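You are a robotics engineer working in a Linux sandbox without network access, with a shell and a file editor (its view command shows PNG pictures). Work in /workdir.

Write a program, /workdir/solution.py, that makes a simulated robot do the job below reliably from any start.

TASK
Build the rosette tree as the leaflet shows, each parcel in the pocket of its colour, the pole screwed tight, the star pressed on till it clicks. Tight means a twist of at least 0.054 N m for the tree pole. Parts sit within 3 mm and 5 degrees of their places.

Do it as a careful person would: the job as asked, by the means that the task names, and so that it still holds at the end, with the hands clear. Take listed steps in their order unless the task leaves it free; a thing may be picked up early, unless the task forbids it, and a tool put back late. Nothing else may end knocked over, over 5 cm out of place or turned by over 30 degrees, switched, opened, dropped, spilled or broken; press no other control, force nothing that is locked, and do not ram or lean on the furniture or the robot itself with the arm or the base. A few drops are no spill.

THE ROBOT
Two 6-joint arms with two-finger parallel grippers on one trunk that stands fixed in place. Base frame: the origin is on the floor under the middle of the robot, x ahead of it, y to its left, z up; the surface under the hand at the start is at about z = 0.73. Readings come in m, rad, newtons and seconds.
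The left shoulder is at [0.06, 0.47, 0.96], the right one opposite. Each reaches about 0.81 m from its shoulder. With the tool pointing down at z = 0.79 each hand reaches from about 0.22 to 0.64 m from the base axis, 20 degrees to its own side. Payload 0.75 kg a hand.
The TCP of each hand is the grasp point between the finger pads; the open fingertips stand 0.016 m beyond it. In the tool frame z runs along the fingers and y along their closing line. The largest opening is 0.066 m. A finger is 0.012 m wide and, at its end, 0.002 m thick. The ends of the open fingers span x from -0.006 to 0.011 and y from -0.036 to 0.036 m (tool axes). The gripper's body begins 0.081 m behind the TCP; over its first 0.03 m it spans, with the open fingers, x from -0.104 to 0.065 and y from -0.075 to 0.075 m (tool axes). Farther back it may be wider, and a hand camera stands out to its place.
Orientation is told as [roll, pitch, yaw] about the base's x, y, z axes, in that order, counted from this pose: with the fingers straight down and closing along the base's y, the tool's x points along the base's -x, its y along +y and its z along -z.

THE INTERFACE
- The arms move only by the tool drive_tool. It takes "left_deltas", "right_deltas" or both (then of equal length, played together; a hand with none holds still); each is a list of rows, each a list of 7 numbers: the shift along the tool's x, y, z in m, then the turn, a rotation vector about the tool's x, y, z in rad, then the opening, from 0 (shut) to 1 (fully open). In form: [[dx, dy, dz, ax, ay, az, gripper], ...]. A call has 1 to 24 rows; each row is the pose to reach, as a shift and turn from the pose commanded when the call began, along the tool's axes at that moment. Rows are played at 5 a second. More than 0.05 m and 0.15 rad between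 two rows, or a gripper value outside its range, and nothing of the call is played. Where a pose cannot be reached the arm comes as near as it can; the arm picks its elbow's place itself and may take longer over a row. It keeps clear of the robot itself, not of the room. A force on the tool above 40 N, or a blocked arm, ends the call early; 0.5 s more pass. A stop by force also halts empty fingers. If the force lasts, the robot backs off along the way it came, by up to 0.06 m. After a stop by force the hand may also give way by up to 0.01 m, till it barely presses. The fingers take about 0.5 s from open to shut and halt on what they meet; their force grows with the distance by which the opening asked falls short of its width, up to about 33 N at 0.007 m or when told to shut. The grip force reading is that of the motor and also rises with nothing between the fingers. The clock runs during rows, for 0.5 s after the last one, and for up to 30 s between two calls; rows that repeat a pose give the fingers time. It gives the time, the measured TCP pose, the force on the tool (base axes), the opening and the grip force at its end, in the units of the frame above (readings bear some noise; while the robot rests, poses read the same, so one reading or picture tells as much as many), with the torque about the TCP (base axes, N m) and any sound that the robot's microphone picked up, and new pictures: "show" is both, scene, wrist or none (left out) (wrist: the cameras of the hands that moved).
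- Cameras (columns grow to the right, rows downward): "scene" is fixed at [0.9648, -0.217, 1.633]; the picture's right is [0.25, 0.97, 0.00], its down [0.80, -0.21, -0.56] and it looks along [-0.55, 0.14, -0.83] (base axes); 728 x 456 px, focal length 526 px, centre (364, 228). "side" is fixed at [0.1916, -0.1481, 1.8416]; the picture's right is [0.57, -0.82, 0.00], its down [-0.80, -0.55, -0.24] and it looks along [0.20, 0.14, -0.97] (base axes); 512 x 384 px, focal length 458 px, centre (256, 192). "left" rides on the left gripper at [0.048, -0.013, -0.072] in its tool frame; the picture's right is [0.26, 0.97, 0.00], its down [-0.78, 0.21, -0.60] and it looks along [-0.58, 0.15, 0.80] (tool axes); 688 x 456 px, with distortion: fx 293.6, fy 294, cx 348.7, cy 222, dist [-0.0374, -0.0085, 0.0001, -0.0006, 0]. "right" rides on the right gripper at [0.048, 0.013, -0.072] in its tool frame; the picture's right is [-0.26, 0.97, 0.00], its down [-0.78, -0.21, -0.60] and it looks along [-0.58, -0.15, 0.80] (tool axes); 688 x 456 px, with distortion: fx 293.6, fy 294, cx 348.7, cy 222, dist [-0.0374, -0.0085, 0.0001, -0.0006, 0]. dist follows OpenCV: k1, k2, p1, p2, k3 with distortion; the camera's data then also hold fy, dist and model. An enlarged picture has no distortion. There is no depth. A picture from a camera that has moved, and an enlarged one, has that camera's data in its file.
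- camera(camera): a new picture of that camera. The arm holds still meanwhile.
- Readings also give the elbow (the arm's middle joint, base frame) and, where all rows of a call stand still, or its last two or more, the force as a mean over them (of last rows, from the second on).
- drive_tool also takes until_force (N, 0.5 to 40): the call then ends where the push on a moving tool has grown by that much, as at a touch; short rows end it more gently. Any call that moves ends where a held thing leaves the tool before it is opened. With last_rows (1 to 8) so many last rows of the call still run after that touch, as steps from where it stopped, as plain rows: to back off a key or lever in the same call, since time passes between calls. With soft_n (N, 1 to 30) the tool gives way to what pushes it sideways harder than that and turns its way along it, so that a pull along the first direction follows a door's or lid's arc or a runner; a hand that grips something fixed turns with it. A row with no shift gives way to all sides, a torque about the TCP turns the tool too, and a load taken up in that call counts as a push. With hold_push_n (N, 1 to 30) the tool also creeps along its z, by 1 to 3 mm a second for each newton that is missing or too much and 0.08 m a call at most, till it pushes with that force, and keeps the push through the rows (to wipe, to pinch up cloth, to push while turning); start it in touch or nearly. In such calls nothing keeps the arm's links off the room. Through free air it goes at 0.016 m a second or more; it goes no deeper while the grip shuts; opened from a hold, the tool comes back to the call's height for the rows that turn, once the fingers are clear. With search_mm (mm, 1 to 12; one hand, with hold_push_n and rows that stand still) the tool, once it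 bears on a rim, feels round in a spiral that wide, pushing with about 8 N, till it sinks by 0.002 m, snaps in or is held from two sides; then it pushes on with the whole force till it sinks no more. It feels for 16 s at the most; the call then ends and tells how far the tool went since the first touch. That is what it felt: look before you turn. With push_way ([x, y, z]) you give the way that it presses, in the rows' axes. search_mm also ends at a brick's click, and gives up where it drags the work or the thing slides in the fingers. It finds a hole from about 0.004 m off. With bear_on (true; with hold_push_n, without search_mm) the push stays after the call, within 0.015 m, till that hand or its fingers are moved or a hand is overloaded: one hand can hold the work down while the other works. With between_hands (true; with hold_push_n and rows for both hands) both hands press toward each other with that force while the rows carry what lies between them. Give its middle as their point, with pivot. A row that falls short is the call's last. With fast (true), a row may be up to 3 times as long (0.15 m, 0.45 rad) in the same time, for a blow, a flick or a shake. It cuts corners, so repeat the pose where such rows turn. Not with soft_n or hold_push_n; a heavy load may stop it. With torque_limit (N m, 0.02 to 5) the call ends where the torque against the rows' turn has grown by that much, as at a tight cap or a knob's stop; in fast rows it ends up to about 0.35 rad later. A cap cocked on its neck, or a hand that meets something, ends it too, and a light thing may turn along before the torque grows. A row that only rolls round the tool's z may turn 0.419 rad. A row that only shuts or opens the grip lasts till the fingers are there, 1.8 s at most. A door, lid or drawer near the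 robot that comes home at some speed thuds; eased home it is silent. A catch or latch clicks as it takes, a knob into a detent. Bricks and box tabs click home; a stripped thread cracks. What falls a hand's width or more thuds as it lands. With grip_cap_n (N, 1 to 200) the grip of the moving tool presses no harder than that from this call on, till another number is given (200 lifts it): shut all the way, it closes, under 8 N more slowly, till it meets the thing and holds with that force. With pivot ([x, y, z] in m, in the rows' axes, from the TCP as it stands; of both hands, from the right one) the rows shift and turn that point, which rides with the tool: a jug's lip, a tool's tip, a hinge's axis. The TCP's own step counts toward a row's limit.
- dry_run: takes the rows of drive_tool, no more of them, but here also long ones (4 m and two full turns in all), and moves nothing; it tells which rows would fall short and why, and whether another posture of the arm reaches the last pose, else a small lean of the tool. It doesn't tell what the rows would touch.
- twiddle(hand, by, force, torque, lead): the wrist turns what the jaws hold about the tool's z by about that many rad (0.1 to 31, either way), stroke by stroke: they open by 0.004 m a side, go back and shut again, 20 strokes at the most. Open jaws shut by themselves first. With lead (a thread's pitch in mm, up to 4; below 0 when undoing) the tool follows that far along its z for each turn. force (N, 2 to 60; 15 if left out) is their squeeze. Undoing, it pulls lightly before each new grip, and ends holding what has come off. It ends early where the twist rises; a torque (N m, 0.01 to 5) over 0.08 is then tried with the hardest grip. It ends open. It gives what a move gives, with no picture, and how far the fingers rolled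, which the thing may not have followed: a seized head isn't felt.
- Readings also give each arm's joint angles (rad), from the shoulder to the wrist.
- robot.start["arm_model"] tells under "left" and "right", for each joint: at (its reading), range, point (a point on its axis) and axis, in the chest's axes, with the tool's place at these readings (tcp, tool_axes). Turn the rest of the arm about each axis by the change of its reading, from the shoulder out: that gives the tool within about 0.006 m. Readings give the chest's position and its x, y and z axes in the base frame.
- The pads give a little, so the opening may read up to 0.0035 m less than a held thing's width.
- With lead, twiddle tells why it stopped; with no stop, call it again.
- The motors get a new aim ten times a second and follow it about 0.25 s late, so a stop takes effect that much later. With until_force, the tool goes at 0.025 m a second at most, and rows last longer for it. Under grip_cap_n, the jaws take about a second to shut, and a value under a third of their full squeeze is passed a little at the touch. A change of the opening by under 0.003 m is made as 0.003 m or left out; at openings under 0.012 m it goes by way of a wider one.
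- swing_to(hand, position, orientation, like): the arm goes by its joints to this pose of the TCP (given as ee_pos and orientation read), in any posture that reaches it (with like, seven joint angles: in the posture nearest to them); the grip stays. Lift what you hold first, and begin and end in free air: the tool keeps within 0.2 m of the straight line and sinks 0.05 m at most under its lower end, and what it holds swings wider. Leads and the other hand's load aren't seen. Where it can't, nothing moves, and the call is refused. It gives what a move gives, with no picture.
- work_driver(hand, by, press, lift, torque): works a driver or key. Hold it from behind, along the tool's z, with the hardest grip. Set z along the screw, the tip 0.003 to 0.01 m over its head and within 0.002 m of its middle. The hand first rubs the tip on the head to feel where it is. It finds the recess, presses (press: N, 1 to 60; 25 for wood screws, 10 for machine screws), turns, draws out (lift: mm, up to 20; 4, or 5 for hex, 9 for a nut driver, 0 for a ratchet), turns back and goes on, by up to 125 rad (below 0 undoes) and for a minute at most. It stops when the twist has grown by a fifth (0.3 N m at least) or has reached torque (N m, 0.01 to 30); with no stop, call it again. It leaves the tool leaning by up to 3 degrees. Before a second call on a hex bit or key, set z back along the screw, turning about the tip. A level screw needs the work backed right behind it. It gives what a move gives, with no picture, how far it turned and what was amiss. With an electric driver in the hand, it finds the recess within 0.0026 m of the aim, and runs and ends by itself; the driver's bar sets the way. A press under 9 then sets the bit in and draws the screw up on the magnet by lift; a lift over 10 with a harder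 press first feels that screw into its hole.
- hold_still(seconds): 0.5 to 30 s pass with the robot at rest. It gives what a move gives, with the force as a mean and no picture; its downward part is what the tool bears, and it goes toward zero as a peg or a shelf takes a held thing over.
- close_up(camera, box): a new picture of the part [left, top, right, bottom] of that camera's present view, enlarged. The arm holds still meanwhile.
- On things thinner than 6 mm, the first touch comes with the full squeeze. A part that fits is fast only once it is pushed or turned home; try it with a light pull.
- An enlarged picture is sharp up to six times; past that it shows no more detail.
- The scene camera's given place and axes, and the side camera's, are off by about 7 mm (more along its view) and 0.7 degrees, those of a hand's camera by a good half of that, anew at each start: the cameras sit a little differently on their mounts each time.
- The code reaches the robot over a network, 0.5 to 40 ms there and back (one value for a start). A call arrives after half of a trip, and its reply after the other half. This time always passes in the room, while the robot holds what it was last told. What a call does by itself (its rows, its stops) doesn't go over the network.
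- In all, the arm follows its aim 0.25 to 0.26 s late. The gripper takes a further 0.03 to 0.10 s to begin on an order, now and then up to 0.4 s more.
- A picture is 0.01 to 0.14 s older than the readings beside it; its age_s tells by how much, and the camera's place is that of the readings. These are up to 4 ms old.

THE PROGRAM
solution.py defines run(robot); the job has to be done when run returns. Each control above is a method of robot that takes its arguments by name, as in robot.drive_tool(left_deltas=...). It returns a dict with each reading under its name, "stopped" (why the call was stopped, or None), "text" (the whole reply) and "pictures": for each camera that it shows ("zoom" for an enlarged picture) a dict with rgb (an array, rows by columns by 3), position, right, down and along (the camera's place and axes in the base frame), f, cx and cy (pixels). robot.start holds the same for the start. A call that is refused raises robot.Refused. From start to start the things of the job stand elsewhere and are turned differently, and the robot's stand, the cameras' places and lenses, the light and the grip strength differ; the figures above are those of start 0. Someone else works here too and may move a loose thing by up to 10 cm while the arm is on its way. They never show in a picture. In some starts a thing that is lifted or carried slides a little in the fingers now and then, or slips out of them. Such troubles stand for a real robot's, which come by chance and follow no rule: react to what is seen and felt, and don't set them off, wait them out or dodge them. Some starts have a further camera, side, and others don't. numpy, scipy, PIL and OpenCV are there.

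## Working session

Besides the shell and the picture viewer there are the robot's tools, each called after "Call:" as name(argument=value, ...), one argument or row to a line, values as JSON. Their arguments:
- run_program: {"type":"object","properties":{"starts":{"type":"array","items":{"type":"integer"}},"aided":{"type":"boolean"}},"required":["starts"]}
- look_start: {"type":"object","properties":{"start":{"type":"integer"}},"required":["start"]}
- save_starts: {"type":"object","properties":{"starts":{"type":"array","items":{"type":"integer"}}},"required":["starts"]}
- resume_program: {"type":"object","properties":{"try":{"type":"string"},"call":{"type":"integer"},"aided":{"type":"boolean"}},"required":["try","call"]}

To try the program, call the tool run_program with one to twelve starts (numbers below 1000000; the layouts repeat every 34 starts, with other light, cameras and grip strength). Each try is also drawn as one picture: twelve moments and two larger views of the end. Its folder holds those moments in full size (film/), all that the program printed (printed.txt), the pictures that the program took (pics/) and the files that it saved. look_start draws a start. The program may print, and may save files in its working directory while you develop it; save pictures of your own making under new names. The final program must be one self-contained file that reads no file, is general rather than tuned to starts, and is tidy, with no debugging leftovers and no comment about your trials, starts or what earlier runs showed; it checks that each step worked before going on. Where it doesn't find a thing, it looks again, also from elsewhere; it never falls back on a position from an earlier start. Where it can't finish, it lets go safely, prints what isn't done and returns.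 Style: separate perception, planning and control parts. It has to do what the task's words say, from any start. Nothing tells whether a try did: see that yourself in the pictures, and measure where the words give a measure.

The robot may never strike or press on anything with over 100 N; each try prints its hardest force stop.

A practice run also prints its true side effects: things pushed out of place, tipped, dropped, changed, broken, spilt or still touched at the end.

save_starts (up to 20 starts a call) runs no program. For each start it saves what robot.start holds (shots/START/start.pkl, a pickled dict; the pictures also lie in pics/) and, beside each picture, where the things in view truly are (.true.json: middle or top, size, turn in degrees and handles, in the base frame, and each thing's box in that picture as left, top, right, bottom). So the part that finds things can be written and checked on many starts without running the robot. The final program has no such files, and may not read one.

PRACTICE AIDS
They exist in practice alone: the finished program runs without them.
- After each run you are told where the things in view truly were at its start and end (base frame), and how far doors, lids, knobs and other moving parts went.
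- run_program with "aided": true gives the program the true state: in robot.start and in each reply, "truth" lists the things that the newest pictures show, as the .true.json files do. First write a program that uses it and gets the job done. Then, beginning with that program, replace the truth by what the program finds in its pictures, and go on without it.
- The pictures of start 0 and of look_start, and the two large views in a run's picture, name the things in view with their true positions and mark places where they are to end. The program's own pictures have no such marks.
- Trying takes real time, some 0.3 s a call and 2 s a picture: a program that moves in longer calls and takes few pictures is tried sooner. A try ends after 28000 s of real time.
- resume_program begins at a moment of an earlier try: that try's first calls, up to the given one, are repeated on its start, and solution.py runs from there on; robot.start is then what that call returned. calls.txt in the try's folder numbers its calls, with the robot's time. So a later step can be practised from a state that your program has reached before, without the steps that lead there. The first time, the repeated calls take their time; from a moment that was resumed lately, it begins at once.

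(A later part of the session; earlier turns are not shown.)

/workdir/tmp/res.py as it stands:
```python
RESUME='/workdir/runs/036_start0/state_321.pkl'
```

```bash
cd /workdir && wc -l src/* dev/* && cat dev/build.sh dev/resume.sh && cat dev/harness.py
```

```text
    18 src/00_header.py
   146 src/10_geometry.py
   160 src/15_shapes.py
   232 src/20_control.py
   141 src/30_views.py
   120 src/35_fit.py
    92 src/40_map.py
   208 src/42_parts.py
   138 src/45_finder.py
    47 src/47_gauge.py
   117 src/50_plan.py
    65 src/52_sights.py
   155 src/55_choose.py
   155 src/60_crew.py
   339 src/65_build.py
    83 dev/ba0.py
    47 dev/base0.py
    10 dev/build.sh
    24 dev/devtools.py
    23 dev/e1.py
    17 dev/e10.py
    36 dev/e11.py
    43 dev/e12.py
    26 dev/e13.py
    35 dev/e14.py
    59 dev/e15.py
    46 dev/e16.py
    45 dev/e17.py
    32 dev/e2.py
    15 dev/e3.py
    55 dev/e4.py
    18 dev/e5.py
    30 dev/e6.py
    16 dev/e7.py
    14 dev/e8.py
    47 dev/e9.py
    71 dev/harness.py
    19 dev/ik0.py
    29 dev/kin0.py
    19 dev/plot.py
     4 dev/resume.sh
    16 dev/s1.py
    23 dev/s2.py
    24 dev/t1.py
    20 dev/t2.py
    37 dev/x5.py
  3116 total
#!/bin/bash
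# usage: build.sh [dev files...]
cd /workdir
python3 - "$@" <<'P'
import glob,sys
parts=[open(f).read().strip('\n') for f in sorted(glob.glob('src/*.py'))]
if len(sys.argv)>1: parts+=[open('dev/devtools.py').read()]+[open(f).read() for f in sys.argv[1:]]
open('solution.py','w').write('\n\n\n'.join(parts)+'\n')
P
python3 -m py_compile solution.py
#!/bin/bash
# usage: resume.sh run call [more dev files]
cd /workdir; f=$(ls /workdir/runs/$(printf %03d $1)_*/state_$2.pkl | head -1); echo "RESUME='$f'" > tmp/res.py; shift; shift
dev/build.sh dev/harness.py tmp/res.py "$@"; echo $f
import types, traceback
SOL=types.ModuleType('sol'); sys.modules['sol']=SOL
for _n,_c in list(globals().items()):
    if isinstance(_c,type) and _c.__module__ in(__name__,'builtins','sol') and _n[0].isupper(): _c.__module__='sol'; setattr(SOL,_n,_c)
def _vget(s):
    d=dict(s.__dict__); d['cache']={}; d['rgb']=cv2.imencode('.jpg',s.rgb,[cv2.IMWRITE_JPEG_QUALITY,96,cv2.IMWRITE_JPEG_SAMPLING_FACTOR,cv2.IMWRITE_JPEG_SAMPLING_FACTOR_444])[1]; return d
def _vset(s,d): s.__dict__.update(d); s.rgb=cv2.imdecode(d['rgb'],1)
View.__getstate__=_vget; View.__setstate__=_vset
Arm.__getstate__=lambda s:{k:v for k,v in s.__dict__.items() if k not in('robot','reply')}
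class DEV: robot=None; builder=None; t0=time.time(); n0=0; k=0
def ncall(): return DEV.n0+(DEV.robot.n if DEV.robot else 0)
def log(*a):
    with open('log.txt','a') as o: print('#%d %.0fs'%(ncall(),time.time()-DEV.t0),*a,file=o)
def mm(v): return '['+' '.join('%.1f'%x for x in np.array(v)*1e3)+']'
def deg(v): return '['+' '.join('%.1f'%x for x in np.degrees(v))+']'
def solid_name(s):
    for n in 'POLE_HEEL BEAD TRUNK POLE POLE_TOP POLE_FOOT PARCEL BASE STAR CUP'.split():
        if globals()[n].quads.shape==s.quads.shape and np.allclose(globals()[n].quads,s.quads): return n
    return 'ROSETTE'
def watch_gauge(f):
    def g(solid,views,pose,*a,**k):
        fit=f(solid,views,pose,*a,**k)
        if DEV.robot:
            DEV.k+=1; who=sys._getframe(1).f_code.co_name; name=f'g{DEV.k} {who} {solid_name(solid)}'
            log('  ',name,'n%d sup %.2f'%(len(fit.views),fit.support),'d',mm(fit.pose.p-pose.p),deg(rot_log(fit.pose.R@pose.R.T)))
            with open('gauges.pkl','ab') as o: pickle.dump(dict(k=DEV.k,name=name,fit=fit,f=f.__name__,pose=pose,a=a,kw=k),o)
        return fit
    return g
gauge=watch_gauge(gauge); gauge_held=watch_gauge(gauge_held)
def wrap_method(cls,name,before=None,after=None):
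    f=getattr(cls,name)
    def g(s,*a,**k):
        if before: before(s,*a,**k)
        r=f(s,*a,**k)
        if after: after(s,r,*a,**k)
        return r
    setattr(cls,name,g)
def checkpoint(b,*a):
    pickle.dump((b,ncall(),DEV.k),open(f'state_{ncall()}.pkl','wb'))
def _errand(b,e):
    DEV.builder=b; checkpoint(b); r=e.take; log('ERRAND',e.part.name,r.arm.side,'lean',r.grasp.lean,'cost %.1f'%e.cost,'at',mm(e.part.centre),'spot '+mm(e.spot.p) if e.spot else '')
wrap_method(Builder,'run_errand',_errand)
wrap_method(Arm,'nudge',None,lambda s,r,*a,**k:log('      nudge',mm(r),'F',s.force))
wrap_method(Arm,'grip',None,lambda s,r,o,*a,**k:o==0 and log('   grip',s.width,s.reply[s.side+'_grasp_force']))
wrap_method(Arm,'press',None,lambda s,r,rest,f:log('   press',f,mm(s.pose.p-s.links.forward(rest+s.offsets).p),s.force,s.sounds))
wrap_method(Builder,'pole_gap',None,lambda s,r,*a:log('   GAP %.2f'%(r*1e3)))
def _finder(s,scene,views,*a):
    if DEV.robot: pickle.dump(views,open(f'survey_{ncall()}.pkl','wb'))
wrap_method(Finder,'__init__',_finder)
wrap_method(Finder,'find_parts',None,lambda s,r,*a:DEV.robot and log('SURVEY missing:',[p.name for p in s.scene.loose() if not p.pose]))
_ti=Trouble.__init__
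def _trouble(s,*a):
    _ti(s,*a)
    if DEV.robot: log('TROUBLE',*a); print('#%d'%ncall(),'T:',*a)
Trouble.__init__=_trouble
RESUME=None
_run=run
def run(robot):
    DEV.robot=robot=Rec(robot)
    try:
        if RESUME:
            b,DEV.n0,DEV.k=pickle.load(open(RESUME,'rb')); robot.n0=DEV.n0
            for arm in b.arms.values():
                rested=arm.rested; arm.robot=robot; arm.note(robot.start) if arm.side+'_ee_pos' in robot.start else None; arm.rested=rested
            for k,v in dict(unfastened=None,rescues=0,surveys=1,taken=None).items(): b.__dict__.setdefault(k,v)
            DEV.builder=b; t=b.build(); b.finish(); print('left',[p.name for p in b.scene.loose()],t)
        else: _run(robot)
    except Exception:
        if DEV.builder: checkpoint(DEV.builder)
        log(traceback.format_exc()); print(traceback.format_exc()[-700:])
    log('END'); print('calls',ncall(),'real %.0fs'%(time.time()-DEV.t0))
```

```bash
cd /workdir && cat src/60_crew.py src/65_build.py
```

```text
# =============================================================================================
# Control: getting about, looking, taking and letting go
# =============================================================================================

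class Crew:
    """Both arms in the scene. `taken` is the run by which the last part was picked up."""

    def __init__(self, robot):
        self.arms = {side: Arm(robot, side) for side in ("left", "right")}
        self.scene = Scene()
        self.planner = Planner(self.scene, list(self.arms.values()))
        self.casts, self.surveys, self.taken = {}, 0, None

    def travel(self, arm, goal):
        """Swings to some joint angles by a free route."""
        if goal is None:
            raise Trouble(f"a pose is out of the {arm.side} arm's reach")
        for stop in route(Figure(arm, arm.width, loaded=True), self.planner.room(arm), arm.q, goal):
            start = arm.q
            count = int(np.abs((stop - start) * [1, 1, 1, 0.5, 0.5, 0.3]).max()) + 1
            for k in range(1, count + 1):
                arm.swing(start + (stop - start) * k / count)

    def park(self, arm):
        parked = posture(arm, *PARKED)
        if np.abs(arm.q - parked).max() > 0.1:
            self.travel(arm, parked)

    def watch(self, arm, stops, point, radius):
        """Close pictures of a place from each of some postures."""
        views = []
        for q in stops:
            self.travel(arm, q)
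            views.append(arm.look(point, radius))
            if arm.part:
                views[-1].screens.append((arm.part.solid, arm.pose @ arm.hold))
        return views

    # ----- surveys

    def first_survey(self):
        """Looks the table over, calibrates the arms from the pictures and finds everything."""
        scene, views = self.scene, []
        self.surveys += 1
        for arm in self.arms.values():
            arm.swing(posture(arm, *PARKED))
        for arm in self.arms.values():
            for q in survey_postures(arm, self.surveys - 1):
                arm.swing(q)
                views.append(arm.look())
            arm.swing(posture(arm, *PARKED))
        scene.leaflet = find_leaflet(calibrate(self.arms, views))
        self.casts = {side: colour_cast([view for view in views if view.side == side]) for side in self.arms}
        finder = Finder(scene, views, self.casts, scene.screens())
        scene.mat, scene.base = finder.find_mat(), finder.find_base()
        finder.find_parts(scene.parts)
        scene.posts = finder.find_posts()

    def survey(self, parts):
        """Looks the table over again for some parts."""
        views = []
        self.surveys += 1
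        for arm in self.arms.values():
            self.park(arm)
        for arm in self.arms.values():
            arm.grip(FULL_OPENING)
            for q in survey_postures(arm, self.surveys - 1):
                if self.planner.room(arm).clearance(Figure(arm, arm.width).at(q)) > 0.02:
                    self.travel(arm, q)
                    views.append(arm.look())
            self.park(arm)
        Finder(self.scene, views, self.casts, self.scene.screens()).find_parts(parts)

    # ----- taking and letting go

    def check_lying(self, part, views, reach):
        """Brings a lying part's pose up to date from close pictures."""
        fit = gauge(part.solid, views, part.pose, part.spread, reach, self.scene.others(part))
        part.pose = fit.pose if fit.support > 0.4 else None
        if not part.pose:
            raise Missing(f"the {part.name} is not where it was seen")

    def check_held(self, arm, radius=0.02):
        """Brings the held part's pose in the hand up to date; gives the picture."""
        part = arm.part
        view = arm.look(arm.pose.apply([0.004, 0, 0.012]), max(radius, part.sight))
        fit = gauge_held(part.gripped or part.solid, view, arm.pose @ arm.hold, self.scene.others(part))
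        if fit.support < 0.35:
            raise Trouble(f"the {part.name} does not sit well in the hand")
        arm.hold = arm.pose.inverse() @ fit.pose
        return view

    def take(self, part, run):
        """Picks a part up, looking at it closely on the way."""
        arm, grasp, way_in = run.arm, run.grasp.pose, run.poses[0].p - run.poses[-1].p
        part.pose = planned = run.poses[-1] @ grasp.inverse()
        self.park(self.planner.other(arm))
        arm.grip(run.opening)
        tools = poses_around(run.poses[0], (0, 20, 40), (-35, 0, 35), (-20, 0, 20))
        target, seen_at = (part.solid, part.pose), (part.pose @ grasp).apply([0.004, 0, 0.012])
        stops = vantages(arm, self.planner.room(arm), tools, run.joints[0], target, self.scene.others(part), run.poses[-1])
        views = self.watch(arm, stops, seen_at, part.sight + 0.012)
        self.check_lying(part, views, 0.01)
        if planned.gap(part.pose)[0] > 0.008:
            raise Trouble(f"the {part.name} has shifted")
        self.travel(arm, arm.links.inverse((part.pose @ grasp).shifted(way_in), arm.q))
        arm.line((part.pose @ grasp).shifted(way_in / 5), pace=0.6)
        arm.nudge((part.pose @ grasp).shifted(way_in / 10))
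        self.check_lying(part, views + [arm.look(seen_at, part.sight)], 0.004)
        arm.home_in(part.pose @ grasp, lead=way_in / 20, tolerance=0.001)
        arm.relax()
        miss = arm.pose.inverse() @ part.pose @ grasp
        self.taken = run._replace(poses=[(part.pose @ grasp).shifted(way_in), part.pose @ grasp])
        arm.grip(run.grasp.width + 0.006, rows=2)
        arm.grip(0, rows=7, grip_cap_n=part.squeeze)
        arm.part, arm.hold, part.pose = part, Pose(miss.R, miss.p * [1, 0, 1]) @ run.grasp.firm.pose.inverse(), None
        arm.line(arm.pose.shifted(UP * HOVER), pace=0.6)
        self.check_held(arm)

    def let_go(self, arm, opening, way_out):
        """Opens the fingers and draws them off; gives a close picture of the part left behind."""
        part, seen_at = arm.part, arm.pose.apply([0.004, 0, 0.012])
        arm.relax()
        part.pose, arm.part = arm.pose @ arm.hold, None
        arm.grip(opening, rows=4)
        arm.line(arm.pose.shifted(way_out), pace=0.6)
        return arm.look(seen_at, part.sight + 0.01)

    def put_down(self, run):
        """Lays the held part where a run ends, however it has slid in the fingers."""
        arm, part, tool = run.arm, run.arm.part, run.poses[-1]
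        lying, points = tool @ run.grasp.firm.pose.inverse(), part.solid.quads.reshape(-1, 3)
        self.travel(arm, arm.links.inverse(tool.shifted(HOVER * UP), run.joints[-1]))
        with contextlib.suppress(Trouble):
            self.check_held(arm)
        foot, meant = (tool @ arm.hold).apply(points), lying.apply(points)
        tool = tool.shifted(np.r_[(lying.apply(part.tip) - (tool @ arm.hold).apply(part.tip))[:2], meant[:, 2].min() - foot[:, 2].min()])
        arm.line(tool.shifted(0.01 * UP), pace=0.6)
        arm.home_in(tool.shifted(0.001 * UP), tolerance=0.0015)
        view = self.let_go(arm, run.opening, run.poses[0].p - run.poses[-1].p)
        part.pose, part.spread = lying, [0.006, 0.006, 0.003, part.wobble, part.wobble, 0.3]
        self.check_lying(part, [view], 0.01)

    def get_clear(self, arm):
        """Draws a hand back from whatever it is close to. What is on the pole is let go."""
        part, pole = arm.part, self.scene.pole
        if part and pole.placed:
            x, y, z = pole.pose.inverse().apply((arm.pose @ arm.hold).apply(part.tip))
            if z < -0.004 and math.hypot(x, y) < 0.008:
                arm.part = None
        if self.planner.room(arm).clearance(Figure(arm, arm.width, loaded=True).at(arm.q)) < 0.01:
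            if arm.opening == 0 and not arm.part:
                arm.grip(min(arm.width + WIDE_GAP, FULL_OPENING))
            with contextlib.suppress(Trouble):
                arm.line(arm.pose.shifted(0.03 * UP) if arm.part else backed_off(arm.pose), pace=0.5)
# =============================================================================================
# Control: building the tree
# =============================================================================================

class Builder(Crew):
    """Puts the parts in their places. `unfastened` is the pole or star that is set on but not yet fast, with its run."""

    SETBACKS, STEPS = 20, 80
    SEARCH = [(0, 0), (1.3, 0), (-1.3, 0), (0, 0), (1.6, 1.2), (-1.6, -1.2), (1.6, -1.2), (-1.6, 1.2)]

    def __init__(self, robot):
        super().__init__(robot)
        self.unfastened, self.rescues = None, 4

    # ----- checks

    def check_base(self, views, screens):
        scene = self.scene
        fit = gauge(BASE, views, scene.base, [0.002] * 3 + [0.004, 0.004, 0.02], 0.005, scene.others(None) + screens)
        if fit.support < 0.35:
            raise Trouble("the base is not where it was seen")
        scene.base = fit.pose

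    def check_seated(self, part, views, seat):
        """Counts a part as placed if pictures show it in its seat."""
        screens = [*self.scene.others(part), (BASE, self.scene.base)]
        fit = gauge(part.solid, views, seat, [0.0015, 0.0015, 0.002, 0.05, 0.05, 0.1], 0.005, screens)
        part.placed = fit.support > 0.45 and abs(fit.pose.p[2] - seat.p[2]) < 0.003
        part.pose = seat if part.placed else None
        if not part.placed:
            raise Missing(f"the {part.name} does not sit in its place")

    def inspect(self, solid, pose, radius, screens):
        """Close pictures of a solid from two sides, by whichever arm can take them."""
        middle = pose.apply(solid.quads.mean((0, 1)))
        for arm in self.arms.values():
            with contextlib.suppress(Trouble):
                self.park(self.planner.other(arm))
                arm.grip(FULL_OPENING)
                stops = vantages(arm, self.planner.room(arm), poses_facing(arm, middle), None, (solid, pose), screens)
                return self.watch(arm, stops, middle, radius)
        raise Trouble("no arm finds a place to look from")

    # ----- the parcels

    def seat_parcel(self, arm, run):
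        """Lowers the parcel into its pocket, looking at both before each small step."""
        scene, part = self.scene, arm.part
        pocket = scene.base.inverse() @ run.poses[3] @ arm.hold
        rim = pocket.shifted(POCKET_DEPTH * UP)

        def tool(height):
            return scene.base @ rim.shifted(height * UP) @ arm.hold.inverse()

        self.travel(arm, run.joints[0])
        self.check_held(arm)
        arm.line(tool(0.008), pace=0.6)
        for _ in range(20):
            view = self.check_held(arm, 0.045)
            self.check_base([view], [(part.solid, arm.pose @ arm.hold)])
            tip = arm.hold.apply(part.tip)
            miss = arm.pose.apply(tip) - tool(0).apply(tip)
            if miss[2] < -0.002:
                break
            if miss[2] > 0.003 or np.linalg.norm(miss[:2]) > 0.0007:
                arm.home_in(tool(0.001), tip, 0.002 * UP, 0.0005)
            else:
                for height in (-0.001, -0.0035):
                    arm.nudge(tool(height), tip, free=False)
        else:
            raise Trouble(f"the {part.name} does not go into its pocket")
        arm.nudge(tool(0.001 - POCKET_DEPTH), tip, free=False)
        view = self.let_go(arm, run.opening, run.poses[-1].p - run.poses[-2].p)
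        self.check_seated(part, [view], scene.base @ pocket)

    # ----- the pole

    def post_watcher(self, run):
        """Brings the free hand to where it sees the pole's foot; gives its pictures from two sides."""
        scene, watcher = self.scene, self.planner.other(run.arm)
        watcher.grip(FULL_OPENING)
        room = self.planner.room(watcher, [shape for q in run.joints for shape in arm_blocks(run.arm, q)])
        tools = poses_facing(watcher, scene.base.p + 0.01 * UP)
        stops = vantages(watcher, room, tools, None, (POLE_HEEL, scene.base), scene.others(scene.pole))
        return self.watch(watcher, stops, scene.base.p + 0.02 * UP, 0.045)

    def check_hanging_pole(self, arm, views):
        """Measures the base and the foot of the pole that an arm holds over it."""
        scene, foot = self.scene, Pose(None, -POLE_LENGTH * UP)
        self.check_base(views, [(POLE, arm.pose @ arm.hold)])
        fit = gauge(POLE_FOOT, views, arm.pose @ arm.hold @ foot, [0.003] * 3 + [0.03, 0.03, 0.001], 0.007, scene.others(None))
        if fit.support < 0.4:
            raise Trouble("the pole's foot is not in sight")
        arm.hold = arm.pose.inverse() @ fit.pose @ foot.inverse()

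    def pole_gap(self, watcher):
        """How high the foot of the pole stands over the base."""
        scene = self.scene
        view = watcher.look(scene.base.p + 0.02 * UP, 0.045)
        self.check_base([view], [(POLE, scene.seats(scene.pole)[0])])
        return gauge_gap(view, scene.base, scene.others(scene.pole) + view.screens)

    def seat_pole(self, arm, run):
        """Sets the pole's stud into the base while the other hand watches, and screws it tight."""
        scene, pole = self.scene, arm.part
        upright = scene.base.inverse() @ run.poses[1] @ arm.hold

        def tool(gap):
            return scene.base @ upright.shifted(gap * UP) @ arm.hold.inverse()

        self.travel(arm, run.joints[0])
        self.check_held(arm)
        arm.line(tool(STUD_LENGTH + 0.012), pace=0.6)
        arm.relax()
        self.check_hanging_pole(arm, self.post_watcher(run))
        tip = arm.hold.apply(pole.tip)
        for attempt in range(12):
            aside = 0.0005 * math.sqrt(attempt) * level(2.4 * attempt)
            arm.home_in(tool(STUD_LENGTH + 0.002).shifted(aside), tip, tolerance=0.0005)
            for depth in (0.0005, 0.003, 0.0055):
                arm.nudge(tool(STUD_LENGTH - depth).shifted(aside), tip, free=False)
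            if self.pole_gap(self.planner.other(arm)) < STUD_LENGTH - 0.002:
                pole.pose, arm.part, self.unfastened = scene.seats(pole)[0], None, (pole, run)
                return self.screw(arm, run)
            arm.line(tool(STUD_LENGTH + 0.005), pace=0.3)
        raise Trouble("the pole's stud does not go into the base")

    def screw(self, arm, run):
        """Turns the pole stroke by stroke until it is down and twice resists well over the twist that is asked."""
        scene, pole = self.scene, self.scene.pole
        angle = (len(run.poses) - 2) * 2 * np.pi / pole.turns
        grasp, gap, turned_when_down, resisted = scene.base.inverse() @ run.poses[1], np.inf, 0.0, 0

        def turn(goal, sink=0.0, **options):
            """Takes the hand round the pole, to an angle from where the strokes begin."""
            start = arm.pose
            by = goal - rot_log(start.R @ (scene.base @ grasp).R.T)[2]
            shares = np.linspace(0, 1, int(abs(by) / 0.12) + 2)[1:]
            arm.through([start.turned(rot_z(by * share), scene.base.p).shifted(-UP * sink * share) for share in shares], **options)

        for _ in range(int(50 / angle)):
            if arm.opening:
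                arm.home_in(scene.base @ grasp, lead=0 * UP, tolerance=0.001)
                arm.grip(0, rows=5, grip_cap_n=pole.squeeze if gap > 0.0015 else HARDEST_GRIP)
            try:
                turn(-angle, 0.001, torque_limit=SAFE_TWIST)
                resisted = 0
            except Resisted:
                resisted += 1
            arm.relax()
            arm.grip(run.opening)
            gap = self.pole_gap(self.planner.other(arm))
            turned_when_down += angle * (gap < 0.0006)
            if gap < 0.0006 and (resisted >= 2 or turned_when_down > 10):
                pole.pose, pole.placed, self.unfastened = scene.seats(pole)[0], True, None
                return arm.line(backed_off(arm.pose), pace=0.6)
            turn(0)
        raise Trouble("the pole does not come tight")

    # ----- what goes onto the pole

    def check_pole_top(self, arm, run):
        """Measures the pole's top with the camera of the hand that is to put something on it."""
        scene, pole = self.scene, self.scene.pole
        level_with_top = run.poses[3].shifted(UP * (pole.pose.p[2] - run.poses[3].p[2]))
        clear = 1000 * arm.part.radius + 20
        tools = poses_around(level_with_top, (0, clear / 2, clear, clear + 25), (-clear, -30, 0, 30, clear), (-18, 5, 30))
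        stops = vantages(arm, self.planner.room(arm), tools, run.joints[0], (POLE_TOP, pole.pose), scene.others(pole))
        views = self.watch(arm, stops, pole.pose.p - 0.005 * UP, 0.018)
        fit = gauge(POLE_TOP, views, pole.pose, [0.003] * 6, 0.008, scene.others(pole))
        if fit.support < 0.45:
            raise Trouble("the pole's top is not where it should be")
        pole.pose = Pose(rot_between(UP, unit(fit.pose.p - scene.base.p)), fit.pose.p)

    def thread(self, arm, run):
        """Sets the held part on the pole's top, feeling about for it if need be, and guides it down to its seat."""
        scene, part, pole = self.scene, arm.part, self.scene.pole
        axes, side = (run.poses[3] @ arm.hold).R, run.poses[3].R[:, 1]
        arm.sounds.clear()

        def tool(depth):
            R = rot_between(axes[:, 2], pole.pose.R[:, 2]) @ axes
            return Pose(R, pole.pose.apply(-depth * UP - part.tip) + shift) @ arm.hold.inverse()

        for ahead, aside in self.SEARCH:
            shift = (ahead * np.cross(side, UP) + aside * side) / 1000
            if not shift.any():
                self.check_pole_top(arm, run)
                self.travel(arm, arm.links.inverse(tool(-0.028), arm.q))
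                self.check_held(arm)
                arm.line(tool(-0.009), pace=0.6)
            tip = arm.hold.apply(part.tip)
            arm.home_in(tool(-0.002), tip)
            for depth in (0.0005, 0.003, 0.006):
                arm.nudge(tool(depth), tip, free=False)
            self.check_held(arm)
            if (arm.pose @ arm.hold).apply(part.tip)[2] < pole.pose.p[2] - 0.003:
                break
            arm.line(tool(-0.009), pace=0.4)
        else:
            raise Trouble(f"the {part.name} does not go onto the pole")
        seat = Pose(axes, scene.seats(part)[0].p)
        arm.line(tool(pole.pose.p[2] - seat.apply(part.tip)[2] - 0.0025), pace=0.5)
        view = self.let_go(arm, run.opening, run.poses[-1].p - run.poses[-2].p)
        if part.kind != "star":
            return self.check_seated(part, [view], seat)
        part.pose, self.unfastened = seat, (part, run)
        self.press_star(arm, part)

    def check_star(self, arm, star):
        """Measures the star on the pole from where the hand stands."""
        view, seat = arm.look(star.pose.p + 0.02 * UP, star.sight), self.scene.seats(star)[0]
        fit = gauge(STAR, [view], Pose(star.pose.R, seat.p), [0.001, 0.001, 0.003, 0.05, 0.05, 0.1], 0.005, self.scene.others(star))
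        star.pose = fit.pose if fit.support > 0.4 else None
        if not star.pose:
            self.unfastened = None
            raise Missing("the star is not on the pole")

    def press_star(self, arm, star):
        """Bears on the star's shoulders, harder and harder, until it clicks."""
        def clicked():
            return any("snap" in sound or "click" in sound for sound in arm.sounds)

        start = arm.pose
        self.check_star(arm, star)
        pads = [0.0105 * np.sign(-start.R[2, 0]), 0.001, 0.004]
        tool = Pose(start.R, star.pose.apply(0.0365 * UP) - start.R @ pads)
        arm.line(start.shifted(0.04 * UP), pace=0.6)
        arm.grip(0.022)
        arm.line(tool.shifted(0.02 * UP), pace=0.6)
        arm.home_in(tool.shifted(0.002 * UP), lead=0.006 * UP)
        arm.nudge(tool.shifted(-0.001 * UP), free=False)
        rest = arm.motor
        for force in range(2, 42, 2):
            if clicked() or arm.force[2] > 34:
                break
            arm.press(rest, force)
        arm.relax()
        arm.line(arm.pose.shifted(0.025 * UP), pace=0.6)
        arm.line(backed_off(arm.pose), pace=0.6)
        arm.grip(FULL_OPENING)
        arm.line(start, pace=0.6)
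        self.check_star(arm, star)
        if not clicked():
            raise Trouble("the star has not clicked")
        star.placed, self.unfastened = True, None

    # ----- the job

    def run_errand(self, errand):
        part, arm, grasp = errand.part, errand.take.arm, errand.take.grasp.firm
        self.take(part, errand.take)
        run = self.planner.take(arm, part, grasp, errand.spot) if errand.spot else self.planner.put(arm, part, grasp, arm.hold)
        if not run:
            raise Trouble(f"the {part.name} cannot be brought on as it is held")
        if errand.spot:
            return self.put_down(run)
        {"parcel": self.seat_parcel, "pole": self.seat_pole}.get(part.kind, self.thread)(arm, run)

    def fasten(self, part, run):
        """Goes back to the pole or the star that is not fast yet."""
        arm = run.arm
        self.park(self.planner.other(arm))
        arm.grip(run.opening)
        tool = backed_off(run.poses[1]) if part.kind == "pole" else run.poses[-1]
        self.travel(arm, arm.links.inverse(tool, run.joints[1]))
        if part.kind == "star":
            return self.press_star(arm, part)
        self.post_watcher(run)
        arm.line(run.poses[1], pace=0.6)
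        self.screw(arm, run)

    def recover(self):
        """Gets the hands free, and seeks whatever is not known to be somewhere."""
        scene = self.scene
        for arm in self.arms.values():
            self.get_clear(arm)
        if any(arm.part for arm in self.arms.values()):
            self.put_down(self.taken)
        if not all(part.pose for part in scene.parts):
            self.survey([part for part in scene.loose() if not self.unfastened or part is not self.unfastened[0]])
        for part in scene.due():
            for seat in scene.seats(part) if not part.pose and part.kind not in ("pole", "star") else ():
                with contextlib.suppress(Missing):
                    return self.check_seated(part, self.inspect(part.solid, seat, part.sight + 0.01, scene.others(part)), seat)

    def step(self):
        """Does the next thing that has to be done."""
        scene = self.scene
        if not scene.base:
            self.first_survey()
            if not all(part.pose for part in scene.parts):
                raise Missing("not all parts have been found")
        elif self.unfastened:
            self.fasten(*self.unfastened)
        elif self.rescues:
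            errand = self.planner.rescue()
            self.rescues = self.rescues - 1 if errand else 0
            if errand:
                self.run_errand(errand)
        else:
            errand = cheapest(map(self.planner.errand, {part.name: part for part in scene.due()}.values()))
            if not errand:
                raise Trouble(f"there is no way to bring the {scene.due()[0].name}")
            self.run_errand(errand)

    def build(self):
        """Works until all is placed or too much has gone wrong; gives the last trouble, if any is left."""
        trouble, setbacks = None, 0
        for _ in range(self.STEPS):
            if not self.scene.loose() or setbacks > self.SETBACKS:
                break
            try:
                if trouble and self.scene.base:
                    self.recover()
                else:
                    self.step()
                trouble = None
            except Trouble as new:
                trouble, setbacks = new, setbacks + 1
        return trouble

    def finish(self):
        """Lays down what is still held and takes both hands away."""
        for arm in self.arms.values() if self.scene.base else ():
            with contextlib.suppress(Trouble):
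                self.get_clear(arm)
                if arm.part:
                    self.put_down(self.taken)
            with contextlib.suppress(Trouble):
                self.park(arm)


def run(robot):
    builder = Builder(robot)
    trouble = builder.build()
    builder.finish()
    left = [part.name for part in builder.scene.loose()]
    print(f"Not done ({trouble}); not in place: {', '.join(left)}" if left else "The tree is built.")
```

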